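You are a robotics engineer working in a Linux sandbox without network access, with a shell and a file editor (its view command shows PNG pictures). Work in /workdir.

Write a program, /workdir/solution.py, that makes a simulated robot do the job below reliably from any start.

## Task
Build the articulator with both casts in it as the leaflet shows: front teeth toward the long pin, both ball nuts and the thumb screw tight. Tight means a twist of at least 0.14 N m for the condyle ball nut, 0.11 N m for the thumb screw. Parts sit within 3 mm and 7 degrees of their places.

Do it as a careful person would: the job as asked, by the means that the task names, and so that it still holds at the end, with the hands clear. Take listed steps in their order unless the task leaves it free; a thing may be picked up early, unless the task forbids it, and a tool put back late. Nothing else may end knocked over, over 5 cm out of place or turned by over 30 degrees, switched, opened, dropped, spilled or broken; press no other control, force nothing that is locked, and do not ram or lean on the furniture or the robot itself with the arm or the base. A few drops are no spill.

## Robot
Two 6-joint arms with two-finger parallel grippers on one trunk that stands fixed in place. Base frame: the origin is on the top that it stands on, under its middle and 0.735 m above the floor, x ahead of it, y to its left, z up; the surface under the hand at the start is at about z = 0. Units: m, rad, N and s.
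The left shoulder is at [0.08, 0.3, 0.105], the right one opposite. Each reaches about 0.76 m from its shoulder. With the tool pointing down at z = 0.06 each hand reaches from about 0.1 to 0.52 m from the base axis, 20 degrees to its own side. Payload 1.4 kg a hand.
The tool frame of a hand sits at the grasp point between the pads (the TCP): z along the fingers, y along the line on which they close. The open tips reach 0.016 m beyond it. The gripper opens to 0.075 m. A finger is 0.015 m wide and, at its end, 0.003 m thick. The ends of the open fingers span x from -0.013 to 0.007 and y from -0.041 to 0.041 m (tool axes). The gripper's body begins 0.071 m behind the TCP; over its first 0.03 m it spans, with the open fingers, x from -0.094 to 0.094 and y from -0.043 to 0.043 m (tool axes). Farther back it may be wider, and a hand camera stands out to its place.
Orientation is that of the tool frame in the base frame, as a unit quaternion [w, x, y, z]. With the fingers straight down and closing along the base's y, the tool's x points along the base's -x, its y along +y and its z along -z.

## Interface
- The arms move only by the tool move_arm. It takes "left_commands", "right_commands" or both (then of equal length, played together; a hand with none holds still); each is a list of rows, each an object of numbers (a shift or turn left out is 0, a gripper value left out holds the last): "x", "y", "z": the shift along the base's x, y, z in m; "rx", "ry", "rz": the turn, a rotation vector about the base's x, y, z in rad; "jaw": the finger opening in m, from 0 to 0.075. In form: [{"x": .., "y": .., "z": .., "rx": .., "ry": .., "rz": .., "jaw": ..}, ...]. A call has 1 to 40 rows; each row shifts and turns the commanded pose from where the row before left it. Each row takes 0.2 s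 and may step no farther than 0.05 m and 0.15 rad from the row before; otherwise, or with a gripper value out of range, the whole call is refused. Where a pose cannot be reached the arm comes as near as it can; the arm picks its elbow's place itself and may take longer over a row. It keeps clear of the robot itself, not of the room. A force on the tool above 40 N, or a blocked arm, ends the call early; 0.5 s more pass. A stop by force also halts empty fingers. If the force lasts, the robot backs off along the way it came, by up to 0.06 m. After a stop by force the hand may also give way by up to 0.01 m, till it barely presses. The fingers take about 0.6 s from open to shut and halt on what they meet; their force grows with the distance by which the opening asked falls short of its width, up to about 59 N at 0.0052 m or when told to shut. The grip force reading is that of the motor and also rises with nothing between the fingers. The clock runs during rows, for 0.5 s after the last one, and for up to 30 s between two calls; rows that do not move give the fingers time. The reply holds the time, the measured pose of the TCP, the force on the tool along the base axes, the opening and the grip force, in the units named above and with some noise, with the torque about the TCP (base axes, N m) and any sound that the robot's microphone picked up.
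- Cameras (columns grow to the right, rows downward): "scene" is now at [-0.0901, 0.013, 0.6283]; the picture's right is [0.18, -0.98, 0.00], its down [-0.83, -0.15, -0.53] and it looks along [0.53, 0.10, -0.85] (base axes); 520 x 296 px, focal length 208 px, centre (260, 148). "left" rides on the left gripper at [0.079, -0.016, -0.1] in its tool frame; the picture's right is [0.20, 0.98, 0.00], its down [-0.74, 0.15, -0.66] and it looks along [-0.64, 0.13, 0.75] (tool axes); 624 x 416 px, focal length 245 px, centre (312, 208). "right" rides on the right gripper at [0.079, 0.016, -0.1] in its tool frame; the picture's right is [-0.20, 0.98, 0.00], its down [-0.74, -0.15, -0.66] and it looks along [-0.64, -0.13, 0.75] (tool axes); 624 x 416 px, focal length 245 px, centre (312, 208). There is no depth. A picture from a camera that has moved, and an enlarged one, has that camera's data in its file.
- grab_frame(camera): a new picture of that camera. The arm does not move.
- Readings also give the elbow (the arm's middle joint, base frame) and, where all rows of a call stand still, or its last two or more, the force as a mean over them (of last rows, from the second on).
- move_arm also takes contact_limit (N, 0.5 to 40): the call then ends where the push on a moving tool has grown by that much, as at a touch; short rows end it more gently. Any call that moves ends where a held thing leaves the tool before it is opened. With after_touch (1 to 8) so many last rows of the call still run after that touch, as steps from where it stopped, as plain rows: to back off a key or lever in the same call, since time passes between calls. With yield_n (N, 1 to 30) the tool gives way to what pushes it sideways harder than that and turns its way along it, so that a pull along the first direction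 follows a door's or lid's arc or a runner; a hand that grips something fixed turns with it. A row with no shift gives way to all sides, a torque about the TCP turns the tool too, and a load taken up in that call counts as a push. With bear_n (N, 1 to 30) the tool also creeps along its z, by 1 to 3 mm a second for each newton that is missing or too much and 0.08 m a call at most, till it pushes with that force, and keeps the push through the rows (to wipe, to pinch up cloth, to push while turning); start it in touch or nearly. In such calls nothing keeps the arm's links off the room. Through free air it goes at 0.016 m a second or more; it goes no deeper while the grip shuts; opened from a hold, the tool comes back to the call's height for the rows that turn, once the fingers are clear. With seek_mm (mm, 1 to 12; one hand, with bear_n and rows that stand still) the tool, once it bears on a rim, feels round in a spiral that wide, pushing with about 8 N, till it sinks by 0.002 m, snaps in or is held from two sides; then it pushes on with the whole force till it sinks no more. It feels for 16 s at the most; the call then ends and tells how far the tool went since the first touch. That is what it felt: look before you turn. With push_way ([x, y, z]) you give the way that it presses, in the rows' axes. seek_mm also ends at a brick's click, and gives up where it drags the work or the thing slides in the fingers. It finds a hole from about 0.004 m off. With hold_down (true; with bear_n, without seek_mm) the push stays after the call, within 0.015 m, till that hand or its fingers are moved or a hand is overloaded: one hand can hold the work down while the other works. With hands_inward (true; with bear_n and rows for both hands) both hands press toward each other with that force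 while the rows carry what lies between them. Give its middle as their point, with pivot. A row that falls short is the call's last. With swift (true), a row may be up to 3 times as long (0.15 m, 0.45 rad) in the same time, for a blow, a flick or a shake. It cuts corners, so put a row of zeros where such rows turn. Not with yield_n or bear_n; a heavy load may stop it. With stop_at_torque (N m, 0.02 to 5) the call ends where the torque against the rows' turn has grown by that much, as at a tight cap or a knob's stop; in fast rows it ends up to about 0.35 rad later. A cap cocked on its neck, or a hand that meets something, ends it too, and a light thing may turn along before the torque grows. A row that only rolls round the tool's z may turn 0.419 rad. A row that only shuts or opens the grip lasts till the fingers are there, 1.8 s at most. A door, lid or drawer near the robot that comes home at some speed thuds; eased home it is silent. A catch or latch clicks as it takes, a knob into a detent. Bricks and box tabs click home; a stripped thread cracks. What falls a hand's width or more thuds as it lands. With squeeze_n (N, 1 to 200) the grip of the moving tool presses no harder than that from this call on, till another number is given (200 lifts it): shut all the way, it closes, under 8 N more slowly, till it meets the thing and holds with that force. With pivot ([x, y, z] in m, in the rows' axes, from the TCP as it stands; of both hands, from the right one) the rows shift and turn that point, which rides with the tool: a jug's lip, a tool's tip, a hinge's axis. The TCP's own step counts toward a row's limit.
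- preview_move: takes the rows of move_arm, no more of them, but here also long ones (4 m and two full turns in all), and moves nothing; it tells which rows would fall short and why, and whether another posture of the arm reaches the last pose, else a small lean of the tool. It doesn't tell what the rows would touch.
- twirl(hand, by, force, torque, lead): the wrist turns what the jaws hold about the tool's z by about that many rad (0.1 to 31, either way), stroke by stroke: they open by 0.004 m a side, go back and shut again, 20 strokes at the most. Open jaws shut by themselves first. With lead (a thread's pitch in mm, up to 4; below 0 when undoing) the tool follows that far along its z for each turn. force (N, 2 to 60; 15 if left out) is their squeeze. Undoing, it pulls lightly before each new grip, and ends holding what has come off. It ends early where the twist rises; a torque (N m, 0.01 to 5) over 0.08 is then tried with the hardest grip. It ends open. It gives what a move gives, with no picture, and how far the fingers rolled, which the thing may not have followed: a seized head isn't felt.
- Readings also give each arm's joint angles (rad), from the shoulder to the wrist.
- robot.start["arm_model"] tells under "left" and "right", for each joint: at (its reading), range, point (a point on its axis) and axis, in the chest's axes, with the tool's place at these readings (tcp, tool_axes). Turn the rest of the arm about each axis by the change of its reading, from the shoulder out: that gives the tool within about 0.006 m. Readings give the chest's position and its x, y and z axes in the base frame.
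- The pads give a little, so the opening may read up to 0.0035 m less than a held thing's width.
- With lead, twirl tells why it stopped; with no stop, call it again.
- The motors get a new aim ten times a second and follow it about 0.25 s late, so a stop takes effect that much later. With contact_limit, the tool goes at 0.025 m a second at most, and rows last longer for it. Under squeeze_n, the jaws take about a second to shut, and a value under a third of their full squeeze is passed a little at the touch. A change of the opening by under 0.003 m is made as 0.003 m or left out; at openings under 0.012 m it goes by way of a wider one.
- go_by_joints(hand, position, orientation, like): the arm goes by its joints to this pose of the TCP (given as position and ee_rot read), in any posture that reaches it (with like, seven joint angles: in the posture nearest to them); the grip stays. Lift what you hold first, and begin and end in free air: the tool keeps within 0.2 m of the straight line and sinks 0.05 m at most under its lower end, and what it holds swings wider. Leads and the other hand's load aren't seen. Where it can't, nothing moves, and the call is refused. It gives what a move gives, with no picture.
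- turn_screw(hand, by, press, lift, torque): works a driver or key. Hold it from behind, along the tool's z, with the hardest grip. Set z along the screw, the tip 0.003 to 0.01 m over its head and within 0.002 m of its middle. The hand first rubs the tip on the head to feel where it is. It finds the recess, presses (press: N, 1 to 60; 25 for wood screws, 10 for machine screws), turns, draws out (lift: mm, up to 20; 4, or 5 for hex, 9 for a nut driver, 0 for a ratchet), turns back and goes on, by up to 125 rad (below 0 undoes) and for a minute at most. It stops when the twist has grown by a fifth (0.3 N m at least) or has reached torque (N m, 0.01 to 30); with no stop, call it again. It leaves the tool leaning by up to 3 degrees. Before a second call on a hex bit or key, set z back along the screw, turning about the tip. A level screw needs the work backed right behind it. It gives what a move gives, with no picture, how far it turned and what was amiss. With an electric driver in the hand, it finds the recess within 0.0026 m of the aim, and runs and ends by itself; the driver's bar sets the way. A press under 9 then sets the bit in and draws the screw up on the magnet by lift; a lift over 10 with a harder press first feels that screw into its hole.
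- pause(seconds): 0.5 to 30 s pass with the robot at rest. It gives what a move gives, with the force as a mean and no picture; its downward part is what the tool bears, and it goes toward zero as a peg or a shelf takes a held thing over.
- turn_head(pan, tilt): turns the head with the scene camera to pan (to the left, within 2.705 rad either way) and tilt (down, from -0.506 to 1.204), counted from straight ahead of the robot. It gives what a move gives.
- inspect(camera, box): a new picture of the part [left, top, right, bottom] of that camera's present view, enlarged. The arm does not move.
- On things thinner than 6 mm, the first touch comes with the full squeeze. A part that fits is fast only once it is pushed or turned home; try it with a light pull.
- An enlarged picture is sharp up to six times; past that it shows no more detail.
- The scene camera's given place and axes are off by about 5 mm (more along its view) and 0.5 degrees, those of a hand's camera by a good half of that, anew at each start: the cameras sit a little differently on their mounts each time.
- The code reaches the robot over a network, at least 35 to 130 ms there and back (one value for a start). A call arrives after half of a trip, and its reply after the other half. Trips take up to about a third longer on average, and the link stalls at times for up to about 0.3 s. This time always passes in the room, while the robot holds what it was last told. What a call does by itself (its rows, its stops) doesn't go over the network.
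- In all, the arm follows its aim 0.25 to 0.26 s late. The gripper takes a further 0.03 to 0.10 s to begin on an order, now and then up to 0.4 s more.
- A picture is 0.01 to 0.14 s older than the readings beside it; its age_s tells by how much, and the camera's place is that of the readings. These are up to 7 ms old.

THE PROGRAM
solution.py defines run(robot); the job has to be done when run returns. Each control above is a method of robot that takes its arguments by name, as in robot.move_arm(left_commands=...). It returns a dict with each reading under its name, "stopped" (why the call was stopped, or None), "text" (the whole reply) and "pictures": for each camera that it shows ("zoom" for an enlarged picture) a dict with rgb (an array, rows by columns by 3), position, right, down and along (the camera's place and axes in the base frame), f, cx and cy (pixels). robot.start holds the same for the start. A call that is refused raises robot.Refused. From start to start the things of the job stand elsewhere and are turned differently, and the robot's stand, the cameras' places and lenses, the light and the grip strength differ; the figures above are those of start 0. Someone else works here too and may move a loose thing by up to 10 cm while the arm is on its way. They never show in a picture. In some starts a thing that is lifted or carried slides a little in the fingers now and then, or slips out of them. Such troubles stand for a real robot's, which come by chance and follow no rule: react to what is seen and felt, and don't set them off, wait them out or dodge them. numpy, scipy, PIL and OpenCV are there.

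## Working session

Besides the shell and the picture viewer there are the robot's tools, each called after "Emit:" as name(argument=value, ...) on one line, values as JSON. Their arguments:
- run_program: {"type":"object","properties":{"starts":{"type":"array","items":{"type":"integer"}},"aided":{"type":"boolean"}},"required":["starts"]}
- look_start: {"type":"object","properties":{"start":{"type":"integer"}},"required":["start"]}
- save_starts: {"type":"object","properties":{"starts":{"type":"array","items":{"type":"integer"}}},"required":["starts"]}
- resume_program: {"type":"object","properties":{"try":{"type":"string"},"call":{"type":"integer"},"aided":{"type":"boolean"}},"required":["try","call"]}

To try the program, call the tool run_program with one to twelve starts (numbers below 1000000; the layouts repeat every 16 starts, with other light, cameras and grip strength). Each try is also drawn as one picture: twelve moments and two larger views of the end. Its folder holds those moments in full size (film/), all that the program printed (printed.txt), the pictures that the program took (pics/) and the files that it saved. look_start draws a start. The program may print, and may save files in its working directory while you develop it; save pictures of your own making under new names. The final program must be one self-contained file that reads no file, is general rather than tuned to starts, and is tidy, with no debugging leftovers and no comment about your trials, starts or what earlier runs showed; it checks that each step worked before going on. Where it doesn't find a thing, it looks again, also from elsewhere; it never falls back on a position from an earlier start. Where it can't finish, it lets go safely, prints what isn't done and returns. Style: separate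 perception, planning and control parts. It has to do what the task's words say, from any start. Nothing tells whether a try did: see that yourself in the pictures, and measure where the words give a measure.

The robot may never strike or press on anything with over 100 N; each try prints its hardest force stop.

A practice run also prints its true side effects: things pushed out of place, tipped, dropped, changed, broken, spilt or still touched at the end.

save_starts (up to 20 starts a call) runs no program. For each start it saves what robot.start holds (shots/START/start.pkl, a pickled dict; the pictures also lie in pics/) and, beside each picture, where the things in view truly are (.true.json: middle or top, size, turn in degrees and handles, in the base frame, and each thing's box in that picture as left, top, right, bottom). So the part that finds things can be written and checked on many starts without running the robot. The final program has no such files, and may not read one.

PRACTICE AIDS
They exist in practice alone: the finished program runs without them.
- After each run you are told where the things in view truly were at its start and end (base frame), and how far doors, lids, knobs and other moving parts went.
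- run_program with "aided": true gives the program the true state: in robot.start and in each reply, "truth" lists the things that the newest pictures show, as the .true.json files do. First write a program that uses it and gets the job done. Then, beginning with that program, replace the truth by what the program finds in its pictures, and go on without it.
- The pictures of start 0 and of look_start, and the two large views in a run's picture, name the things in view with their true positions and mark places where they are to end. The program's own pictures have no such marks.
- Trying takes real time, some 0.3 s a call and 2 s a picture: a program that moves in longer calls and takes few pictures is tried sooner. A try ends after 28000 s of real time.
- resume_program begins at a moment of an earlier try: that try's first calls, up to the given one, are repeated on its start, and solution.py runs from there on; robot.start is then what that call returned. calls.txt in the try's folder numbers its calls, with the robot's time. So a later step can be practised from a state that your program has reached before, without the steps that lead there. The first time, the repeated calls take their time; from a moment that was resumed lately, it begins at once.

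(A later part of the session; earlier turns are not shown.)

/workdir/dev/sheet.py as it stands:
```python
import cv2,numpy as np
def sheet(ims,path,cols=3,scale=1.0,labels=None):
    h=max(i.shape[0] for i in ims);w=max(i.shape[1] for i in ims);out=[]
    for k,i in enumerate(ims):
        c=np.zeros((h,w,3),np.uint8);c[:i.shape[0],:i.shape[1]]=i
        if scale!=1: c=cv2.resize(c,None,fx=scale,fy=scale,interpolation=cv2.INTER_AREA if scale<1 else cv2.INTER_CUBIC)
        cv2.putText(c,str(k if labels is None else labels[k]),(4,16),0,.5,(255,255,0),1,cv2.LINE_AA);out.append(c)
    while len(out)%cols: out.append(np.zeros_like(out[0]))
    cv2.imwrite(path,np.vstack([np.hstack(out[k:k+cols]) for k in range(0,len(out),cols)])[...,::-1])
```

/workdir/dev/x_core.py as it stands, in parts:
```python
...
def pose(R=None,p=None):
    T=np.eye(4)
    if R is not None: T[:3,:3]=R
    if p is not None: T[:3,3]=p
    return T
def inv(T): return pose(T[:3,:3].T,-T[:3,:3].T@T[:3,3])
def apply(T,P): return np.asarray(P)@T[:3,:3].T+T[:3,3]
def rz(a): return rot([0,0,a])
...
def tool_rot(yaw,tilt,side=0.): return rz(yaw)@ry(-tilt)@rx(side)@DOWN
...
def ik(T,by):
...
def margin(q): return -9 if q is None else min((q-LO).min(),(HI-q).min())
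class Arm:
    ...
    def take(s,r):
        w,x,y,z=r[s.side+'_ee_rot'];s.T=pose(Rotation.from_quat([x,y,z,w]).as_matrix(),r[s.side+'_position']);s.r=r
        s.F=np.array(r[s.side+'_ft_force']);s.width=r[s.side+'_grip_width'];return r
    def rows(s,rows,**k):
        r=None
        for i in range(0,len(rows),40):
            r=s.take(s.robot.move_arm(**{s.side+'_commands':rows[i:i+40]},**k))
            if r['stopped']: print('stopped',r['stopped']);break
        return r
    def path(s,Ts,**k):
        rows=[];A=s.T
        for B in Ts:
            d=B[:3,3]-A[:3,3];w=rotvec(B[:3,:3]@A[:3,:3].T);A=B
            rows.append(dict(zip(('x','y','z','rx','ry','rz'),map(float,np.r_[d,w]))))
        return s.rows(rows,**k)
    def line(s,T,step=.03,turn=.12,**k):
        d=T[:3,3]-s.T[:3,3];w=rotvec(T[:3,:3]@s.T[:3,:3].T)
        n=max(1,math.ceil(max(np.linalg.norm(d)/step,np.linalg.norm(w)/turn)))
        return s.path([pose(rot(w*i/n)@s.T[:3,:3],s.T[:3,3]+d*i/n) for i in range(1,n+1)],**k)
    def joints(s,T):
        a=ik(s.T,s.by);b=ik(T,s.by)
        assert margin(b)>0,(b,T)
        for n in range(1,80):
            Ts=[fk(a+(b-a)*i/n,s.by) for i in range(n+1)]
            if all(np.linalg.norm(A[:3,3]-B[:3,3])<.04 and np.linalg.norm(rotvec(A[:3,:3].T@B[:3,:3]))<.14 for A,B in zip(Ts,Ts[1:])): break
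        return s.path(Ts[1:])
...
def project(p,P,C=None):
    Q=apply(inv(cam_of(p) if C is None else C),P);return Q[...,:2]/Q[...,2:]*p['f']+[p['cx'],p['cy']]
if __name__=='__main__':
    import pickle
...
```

View /workdir/pics/a.png

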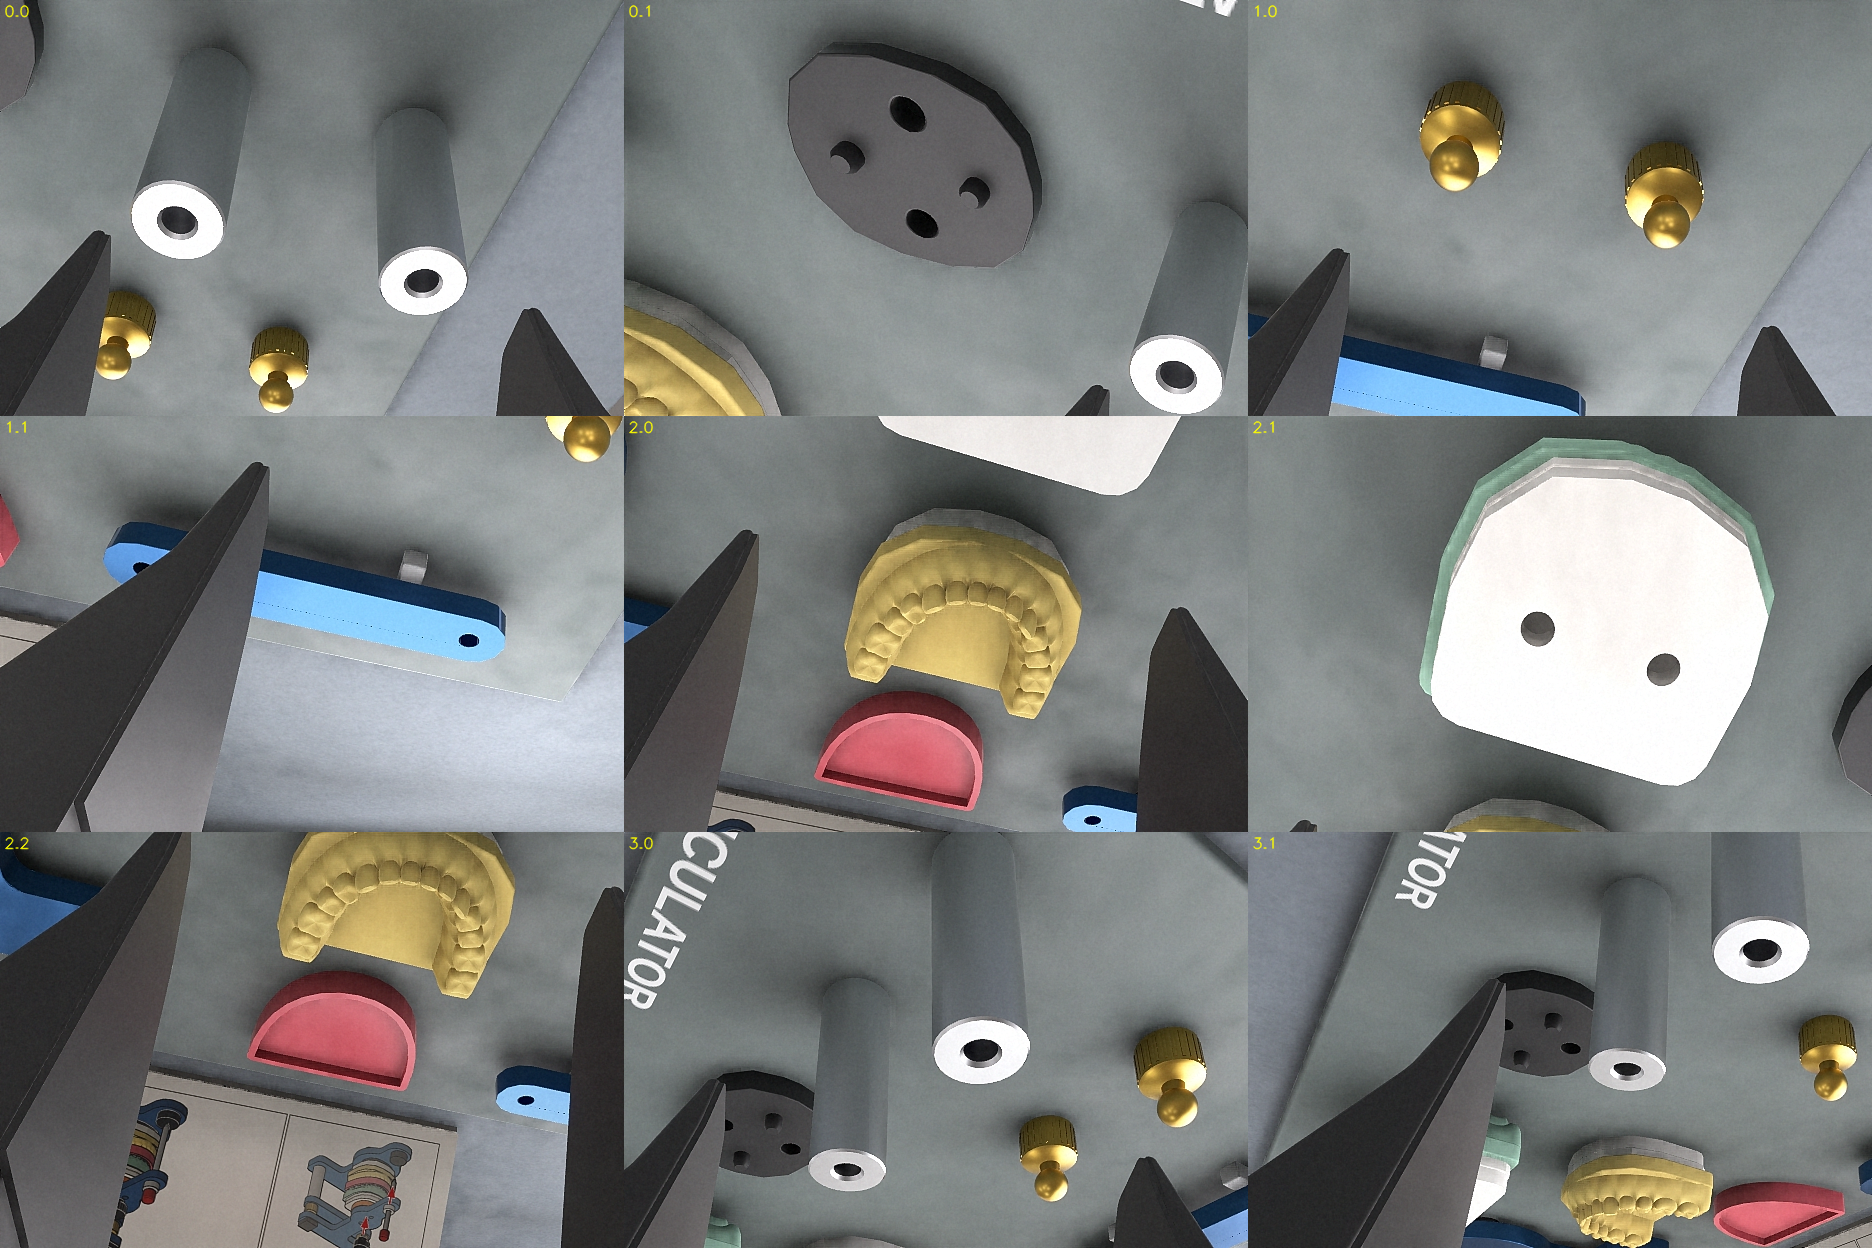

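View /workdir/pics/b.png

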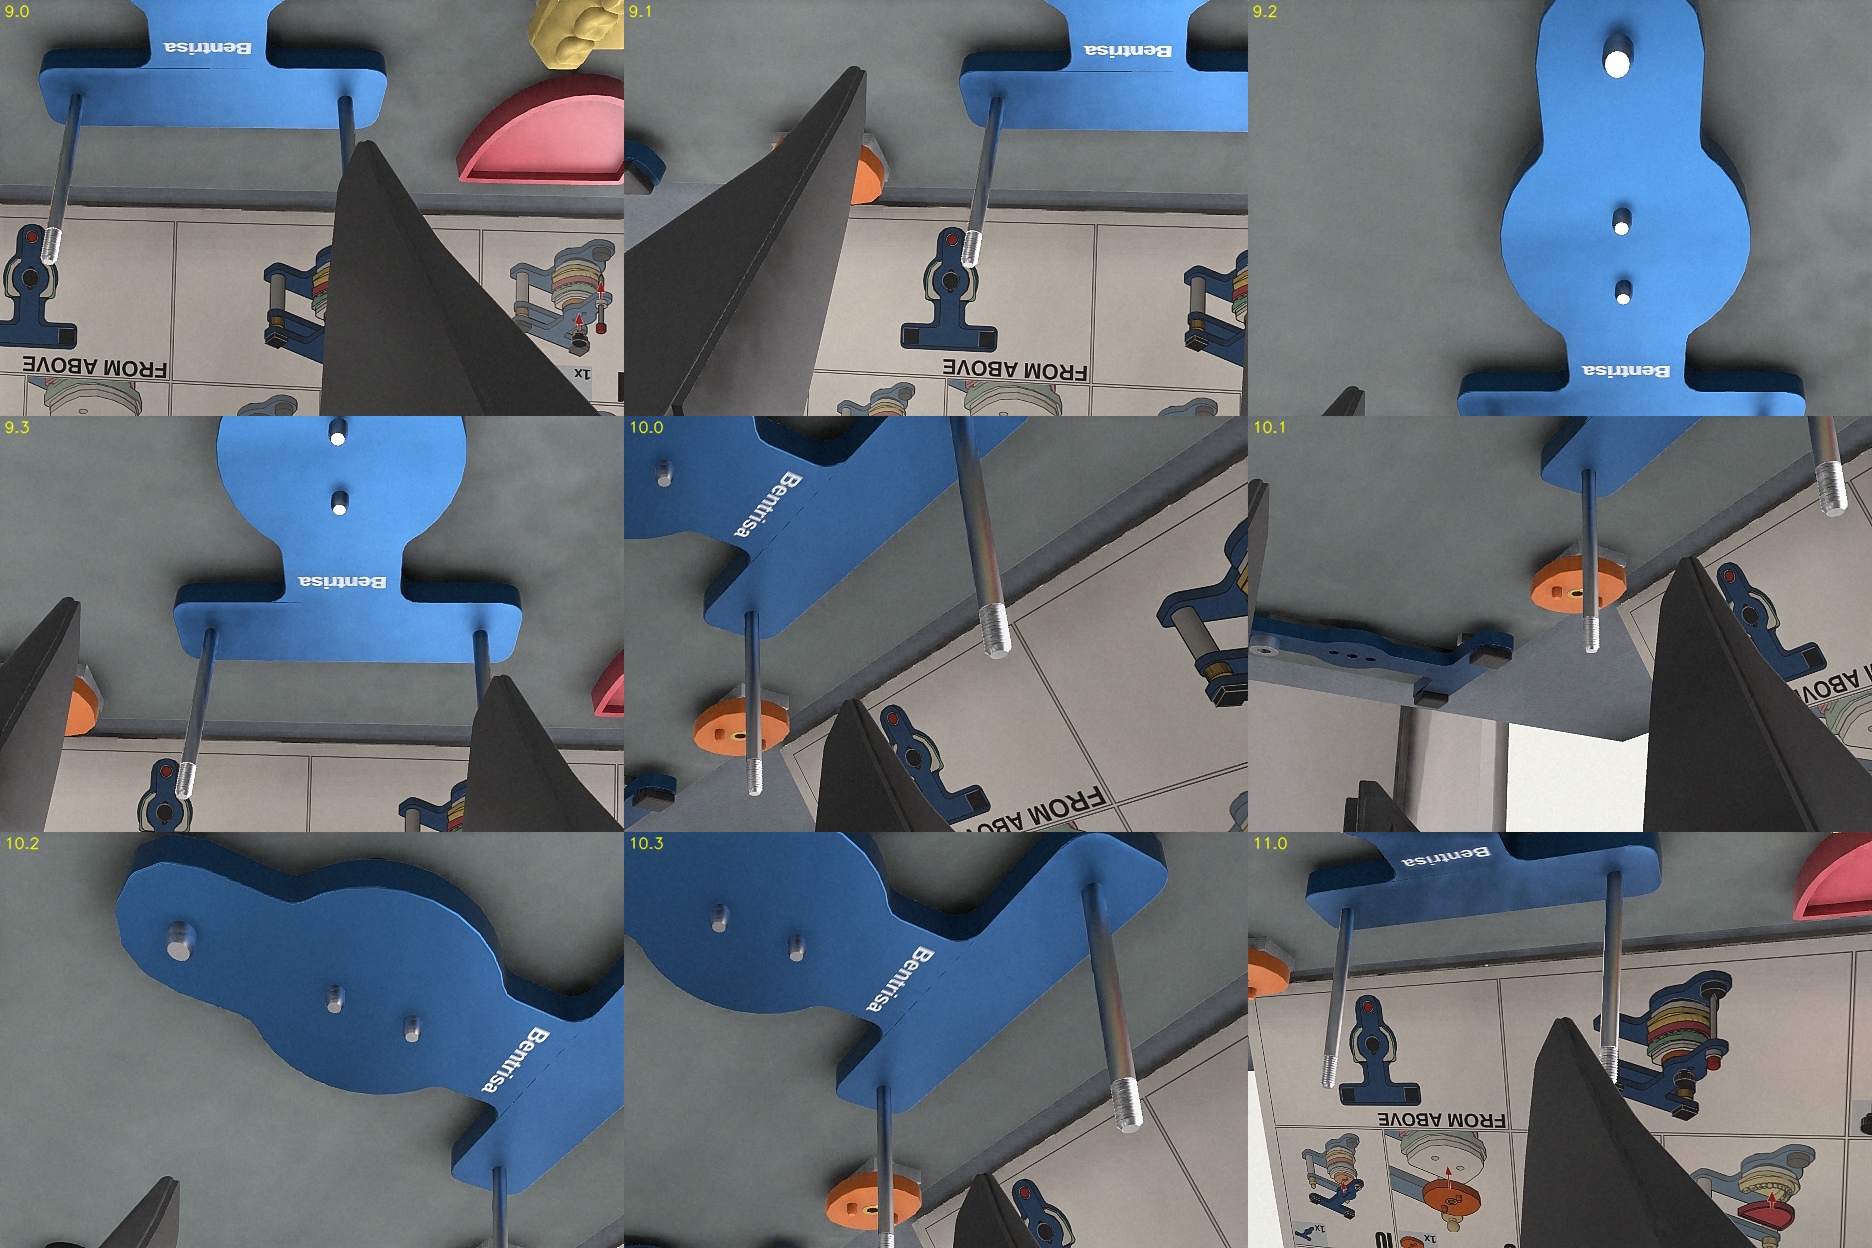

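View /workdir/pics/c.png

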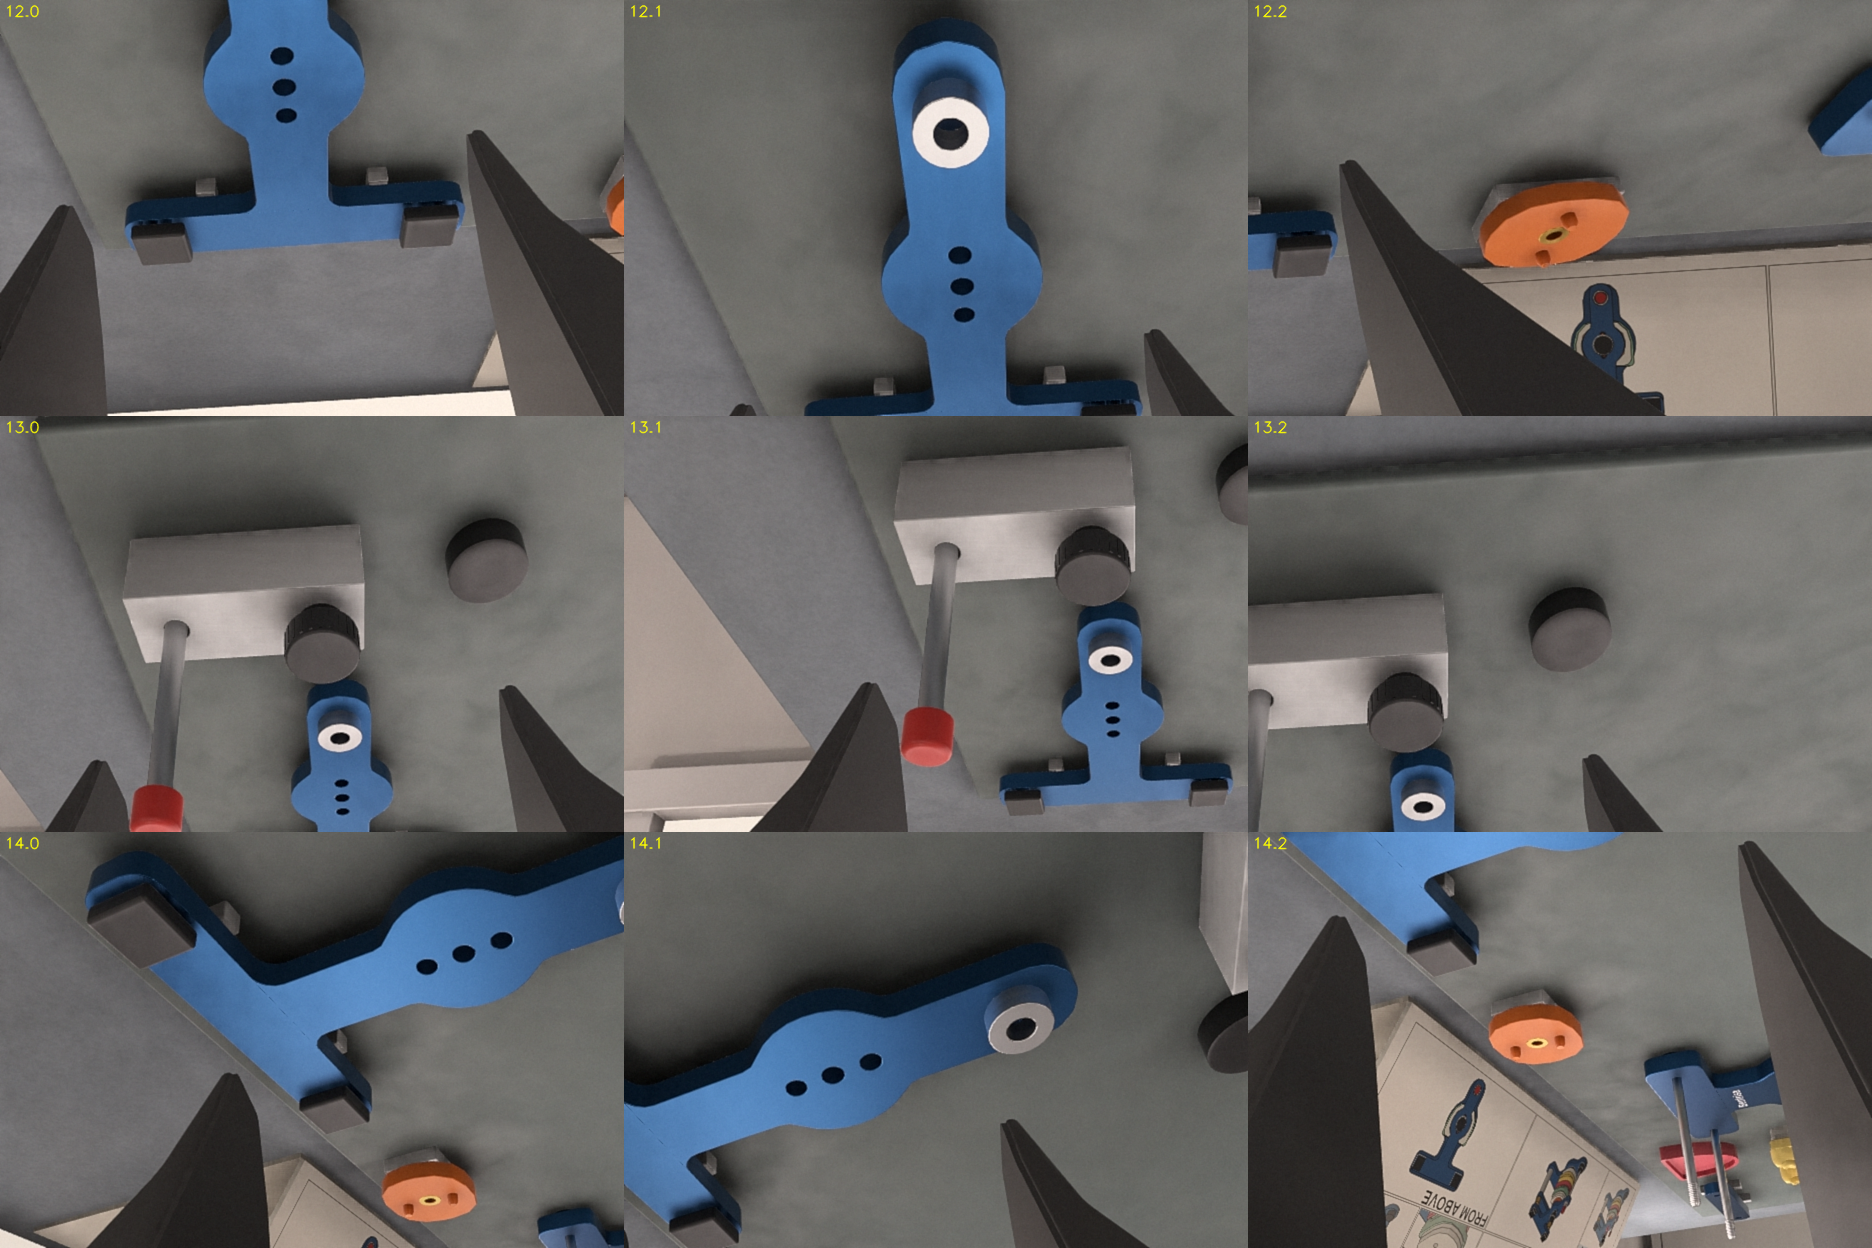

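```bash
cd /workdir/dev; python3 -c "
import pickle;from sheet import sheet
log=pickle.load(open('/workdir/runs/005_start0/log.pkl','rb'))
z=[(f'{i}.{j}',p['rgb'][::-1,::-1]) for i,e in enumerate(log) for j,p in enumerate(e['zoom'])]
k=[11,12,13,18,19,20,15,43,48]
sheet([z[i][1] for i in k],'/workdir/pics/a.png',labels=[z[i][0] for i in k])
"
cat > rect0.py <<'EOF'
import json,glob,cv2,numpy as np
from x_core import *
from sheet import sheet
def load(f):
    p=json.load(open(f[:-4]+'.json'));p['rgb']=cv2.imread(f)[...,::-1];return p
def rectify(p,T,z,xr,yr,res=0.25,C=None,grid=10):
    xs=np.arange(xr[1],xr[0],-res);ys=np.arange(yr[1],yr[0],-res)
    X,Y=np.meshgrid(xs,ys,indexing='ij');P=np.stack([X,Y,0*X+z],-1)/1000
    u=project(p,apply(T,P),C).astype(np.float32)
    im=cv2.remap(np.ascontiguousarray(p['rgb']),u[...,0]-.5,u[...,1]-.5,cv2.INTER_CUBIC)
    ov=im.copy()
    for x in range(int(np.ceil(xr[0]/grid))*grid,xr[1],grid):
        r=int(round((xr[1]-x)/res));cv2.line(ov,(0,r),(9999,r),(255,255,0),1);cv2.putText(im,str(x),(0,r),0,.35,(255,255,0));cv2.putText(ov,str(x),(0,r),0,.35,(255,255,0))
    for y in range(int(np.ceil(yr[0]/grid))*grid,yr[1],grid):
        r=int(round((yr[1]-y)/res));cv2.line(ov,(r,0),(r,9999),(255,255,0),1);cv2.putText(im,str(y),(r,10),0,.35,(255,255,0));cv2.putText(ov,str(y),(r,10),0,.35,(255,255,0))
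    return cv2.addWeighted(im,.75,ov,.25,0)
if __name__=='__main__':
    d='/workdir/runs/003_start0/pics/'
    R=rz(np.radians(-6.1))
    a=rectify(load(d+'007_zoom.png'),pose(R,[.361,.074,.008]),12,(-100,100),(-85,85),.2)
    b=rectify(load(d+'008_zoom.png'),pose(R,[.378,-.239,.008]),18,(-100,100),(-85,85),.2)
    sheet([a,b],'/workdir/pics/b.png',2)
EOF
python3 rect0.py
```

```text
(no output)
```

View /workdir/pics/a.png

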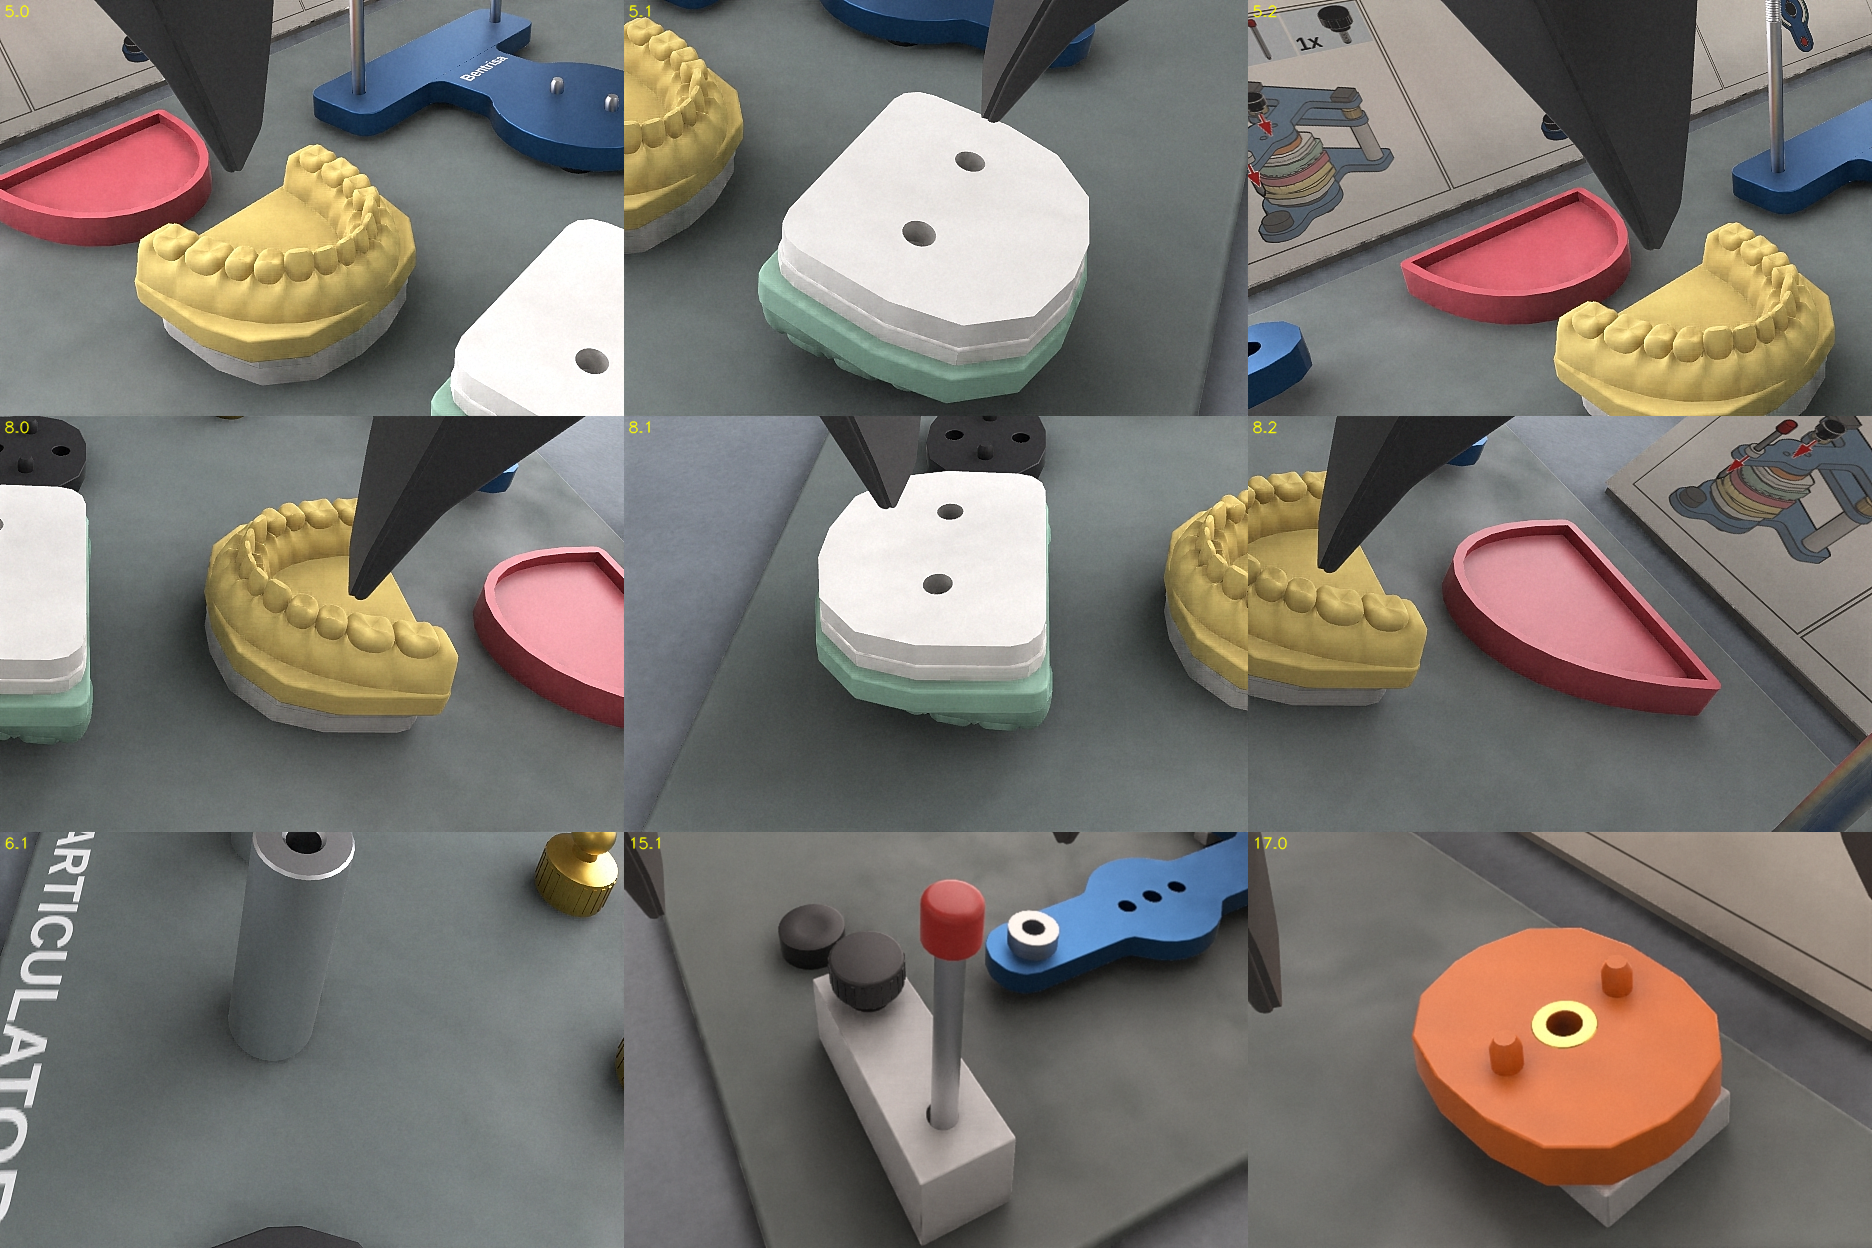

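View /workdir/pics/b.png

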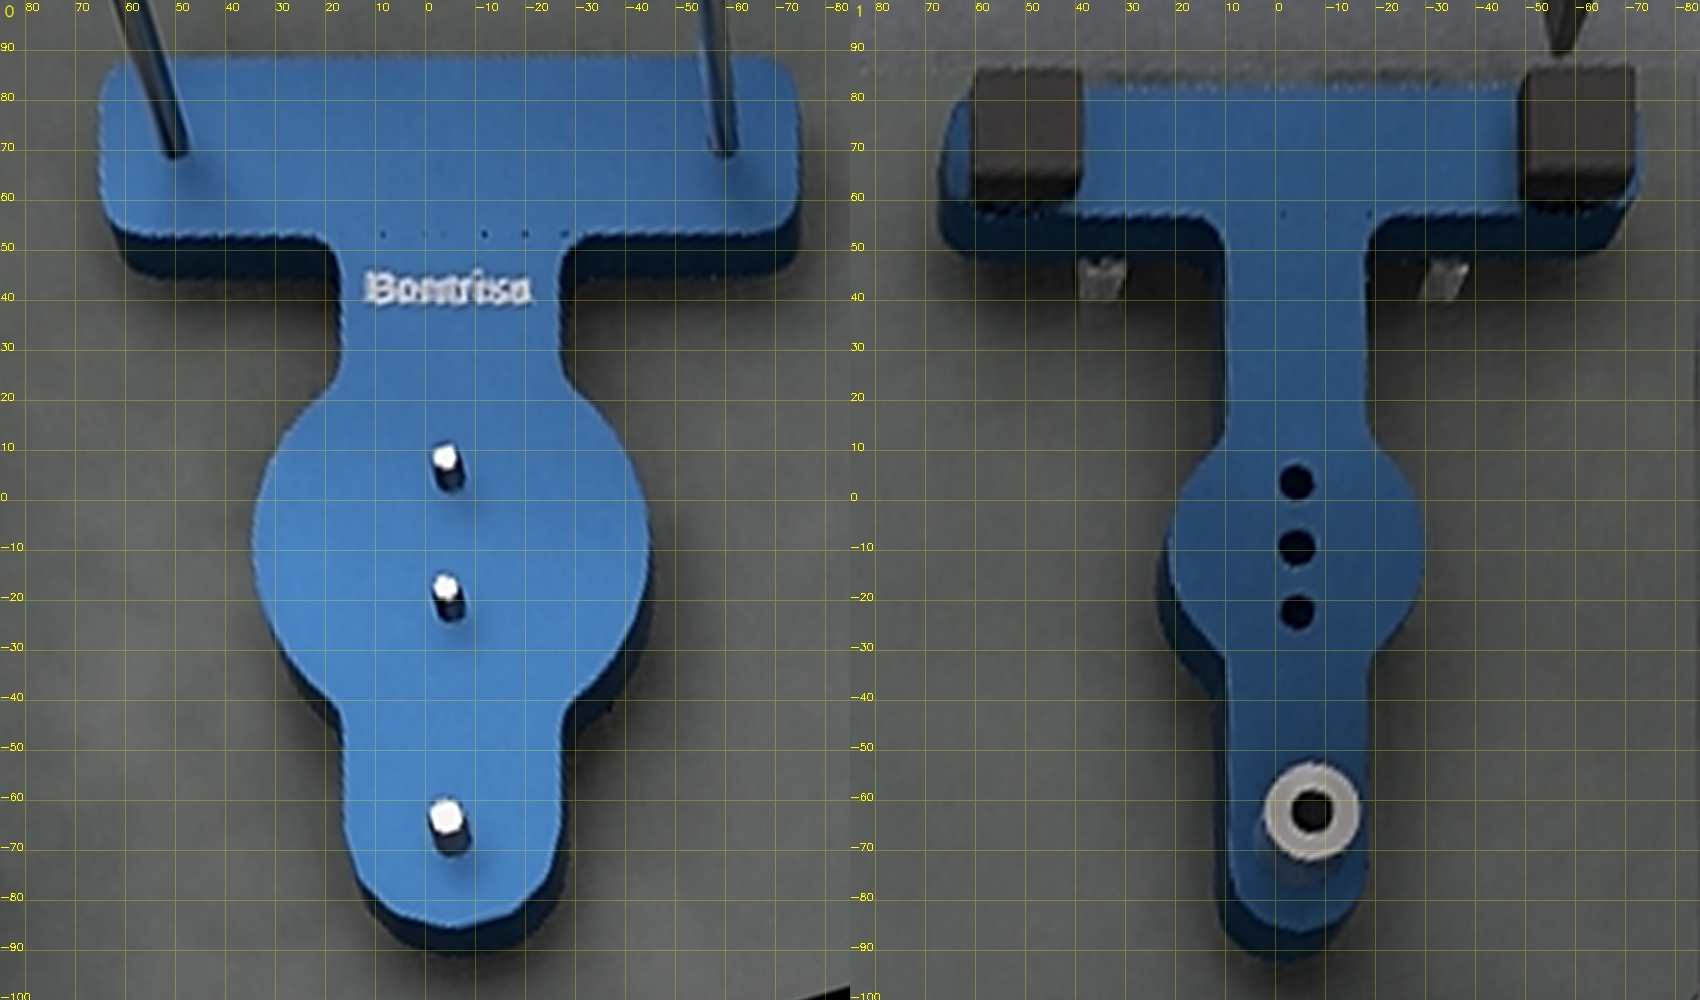

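```bash
cat > /workdir/solution.py <<'EOF'
import sys; sys.path.insert(0,'/workdir/dev')
from x_core import *
import pickle
def run(robot):
    things={}
    for t in robot.start['truth']: things.setdefault(t['name'],[]).append(np.array(t['centre']))
    L,R=Arm(robot,'left'),Arm(robot,'right');log=[]
    def zoom(cam,p,P,z):
        H,W=p['rgb'].shape[:2];u=project(p,P);w,h=W/2/z,H/2/z
        u=np.clip(u,[w,h],[W-w,H-h])
        return robot.inspect(camera=cam,box=[int(u[0]-w),int(u[1]-h),int(u[0]+w),int(u[1]+h)])['pictures']['zoom']
    def shot(cam,targets,tag):
        r=robot.pause(seconds=0.5);L.take(r);R.take(r)
        p=robot.grab_frame(camera=cam)['pictures'][cam]
        log.append(dict(side=cam,full=p,zoom=[zoom(cam,p,P,z) for P,z in targets],tag=tag,TL=L.T,TR=R.T,wl=L.width,wr=R.width,T=(L if cam=='left' else R).T))
        print(len(log)-1,tag,L.width,R.width)
    def aim(a,target,yaw,tilt,dist,lead=.35):
        Rt=tool_rot(np.radians(yaw),np.radians(tilt))
        Rc=Rt@a.mount[:3,:3];ray=Rc@np.array([0,-lead,1]);ray/=np.linalg.norm(ray)
        return pose(Rc,target-ray*dist)@inv(a.mount)
    # own fingers at several openings
    L.joints(pose(tool_rot(0,.5),[.38,.22,.2]));R.joints(pose(tool_rot(.5,.6),[.35,-.2,.2]))
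    for w in (.075,.05,.025,0.):
        robot.move_arm(left_commands=[{'jaw':w}]*3,right_commands=[{'jaw':w}]*3)
        for a in (L,R): shot(a.side,[(apply(a.T,[0,0,0]),2.5)],'own')
    robot.move_arm(left_commands=[{'jaw':.075}]*3,right_commands=[{'jaw':.075}]*3)
    # the left gripper from the right camera and the scene camera
    R.joints(pose(tool_rot(1.35,1.0),[.33,-.16,.2]))
    for yaw in (-90,-45,0,45):
        L.joints(pose(tool_rot(np.radians(yaw),0.25),[.33,.13,.16]))
        for w in (.075,.02):
            L.rows([{'jaw':w}]*3)
            c=apply(L.T,[0,0,-.04])
            shot('right',[(c,2.2),(apply(L.T,[0,0,0]),4.5)],'other')
        shot('scene',[(c,3.5)],'scene')
    L.rows([{'jaw':.075}]*3)
    R.joints(pose(tool_rot(0,.3),[.3,-.35,.2]))
    # low views
    c=lambda n:np.mean(things[n],0)
    b=c('articulator base')
    for a,tg,yaw,tilt,dist,names in (
        (L,c('upper cast'),-20,55,.2,['upper cast','lower cast','lower mounting plate']),
        (L,c('condyle ball nut'),35,50,.2,['condyle ball nut','cross bar','pillar']),
        (L,b,-45,50,.24,[b+[.07,.05,.03],b+[.06,-.06,.03],b+[-.03,0,-.035],b+[.06,0,-.035],b+[-.07,0,-.035]]),
        (R,c('upper arm'),35,50,.27,[c('upper arm')+[.075,.05,0],c('upper arm')+[-.06,0,0],'upper mounting plate','thumb screw','incisal table']),
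        (R,b,50,50,.24,[b+[.07,.05,.03],b+[.06,-.06,.03],b+[-.03,0,-.035],'upper mounting plate']),):
        T=aim(a,tg,yaw,tilt,dist,lead=.1);T[2,3]=max(T[2,3],.135)
        if margin(ik(T,a.by))<0: print('skip',names,ik(T,a.by));continue
        if a is R: L.joints(pose(tool_rot(0.3,0.5),[.3,.4,.22]))
        U=a.T.copy();U[2,3]=max(U[2,3],.2)
        if margin(ik(U,a.by))>0:a.line(U)
        U=T.copy();U[2,3]=.2
        if margin(ik(U,a.by))>0:a.joints(U)
        a.joints(T)
        shot(a.side,[(n if not isinstance(n,str) else c(n),4.5) for n in names],'low')
    pickle.dump(log,open('log.pkl','wb'))
EOF
```

```text
(no output)
```

Emit:
run_program(starts=[1], aided=true)

```text
start 1: the program ran to its end; ended at 102 s after 136 calls; force stops 0; side effects: none; picture: runs/006_start1/film.png
truly, at the start (base frame, m): pillar middle [0.312, 0.458, 0.038], turned -95.0 degrees; pillar middle [0.307, 0.403, 0.038], turned -95.0 degrees; cross bar middle [0.49, 0.368, 0.021], turned -95.0 degrees; incisal table middle [0.251, -0.159, 0.014], turned -95.0 degrees; lower mounting plate middle [0.301, 0.333, 0.015], turned -95.0 degrees; lower cast middle [0.382, 0.236, 0.025], turned -95.0 degrees; wax bite middle [0.471, 0.229, 0.014], turned -95.0 degrees; upper cast middle [0.286, 0.234, 0.029], turned -95.0 degrees; upper mounting plate middle [0.471, -0.072, 0.021], turned -95.0 degrees; upper arm middle [0.384, -0.225, 0.025], turned -95.0 degrees; incisal pin middle [0.242, -0.27, 0.064], turned -95.0 degrees; condyle ball nut middle [0.4, 0.435, 0.023], turned -95.0 degrees; condyle ball nut middle [0.396, 0.381, 0.023], turned -95.0 degrees; thumb screw middle [0.246, -0.219, 0.038], turned -95.0 degrees; articulator base middle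 [0.362, 0.087, 0.055], turned -95.0 degrees; articulator work board middle [0.366, 0.087, 0.019], turned -95.0 degrees
truly, at the end (base frame, m): pillar middle [0.312, 0.458, 0.038], turned -95.0 degrees; pillar middle [0.307, 0.403, 0.038], turned -95.0 degrees; cross bar middle [0.49, 0.368, 0.021], turned -95.0 degrees; incisal table middle [0.251, -0.159, 0.014], turned -95.0 degrees; lower mounting plate middle [0.301, 0.333, 0.015], turned -95.0 degrees; lower cast middle [0.382, 0.236, 0.025], turned -95.0 degrees; wax bite middle [0.471, 0.229, 0.014], turned -95.0 degrees; upper cast middle [0.286, 0.234, 0.029], turned -95.0 degrees; upper mounting plate middle [0.471, -0.072, 0.021], turned -95.0 degrees; upper arm middle [0.384, -0.225, 0.025], turned -95.0 degrees; incisal pin middle [0.242, -0.27, 0.064], turned -95.0 degrees; condyle ball nut middle [0.4, 0.435, 0.023], turned -95.0 degrees; condyle ball nut middle [0.396, 0.381, 0.023], turned -95.0 degrees; thumb screw middle [0.246, -0.219, 0.038], turned -95.0 degrees; articulator work board middle [0.366, 0.087, 0.019], turned -95.0 degrees; articulator base middle [0.362, 0.087, 0.055], turned -95.0 degrees
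0 own 0.075 0.075
1 own 0.075 0.075
2 own 0.05 0.05
3 own 0.05 0.05
4 own 0.025 0.025
5 own 0.025 0.025
6 own 0.0 0.0
7 own 0.0 0.0
8 other 0.0749 0.0748
9 other 0.0203 0.0748
10 scene 0.0203 0.0748
11 other 0.075 0.0748
12 other 0.0202 0.0748
13 scene 0.0202 0.0748
14 other 0.075 0.0748
15 other 0.0202 0.0748
16 scene 0.0202 0.0748
17 other 0.0748 0.0748
18 other 0.0205 0.0748
19 scene 0.0205 0.0748
20 low 0.0746 0.0748
21 low 0.0746 0.0748
22 low 0.0746 0.0748
23 low 0.0746 0.0748
24 low 0.0746 0.0748
```

```bash
cd /workdir/dev; python3 -c "
import pickle;from sheet import sheet
log=pickle.load(open('/workdir/runs/006_start1/log.pkl','rb'))
Z=lambda i,j:log[i]['zoom'][j]['rgb'][::-1,::-1] if log[i]['side']!='scene' else log[i]['zoom'][j]['rgb']
k=[(8,0),(9,0),(11,0),(14,0),(15,0),(17,0),(14,1),(8,1),(13,0)]
sheet([Z(*a) for a in k],'/workdir/pics/a.png',labels=k)
k=[(20,0),(20,1),(20,2),(21,0),(21,1),(22,2),(22,0),(23,0),(23,1),(23,2),(23,3),(24,1)]
sheet([Z(*a) for a in k],'/workdir/pics/b.png',labels=k)
"
```

```text
(no output)
```

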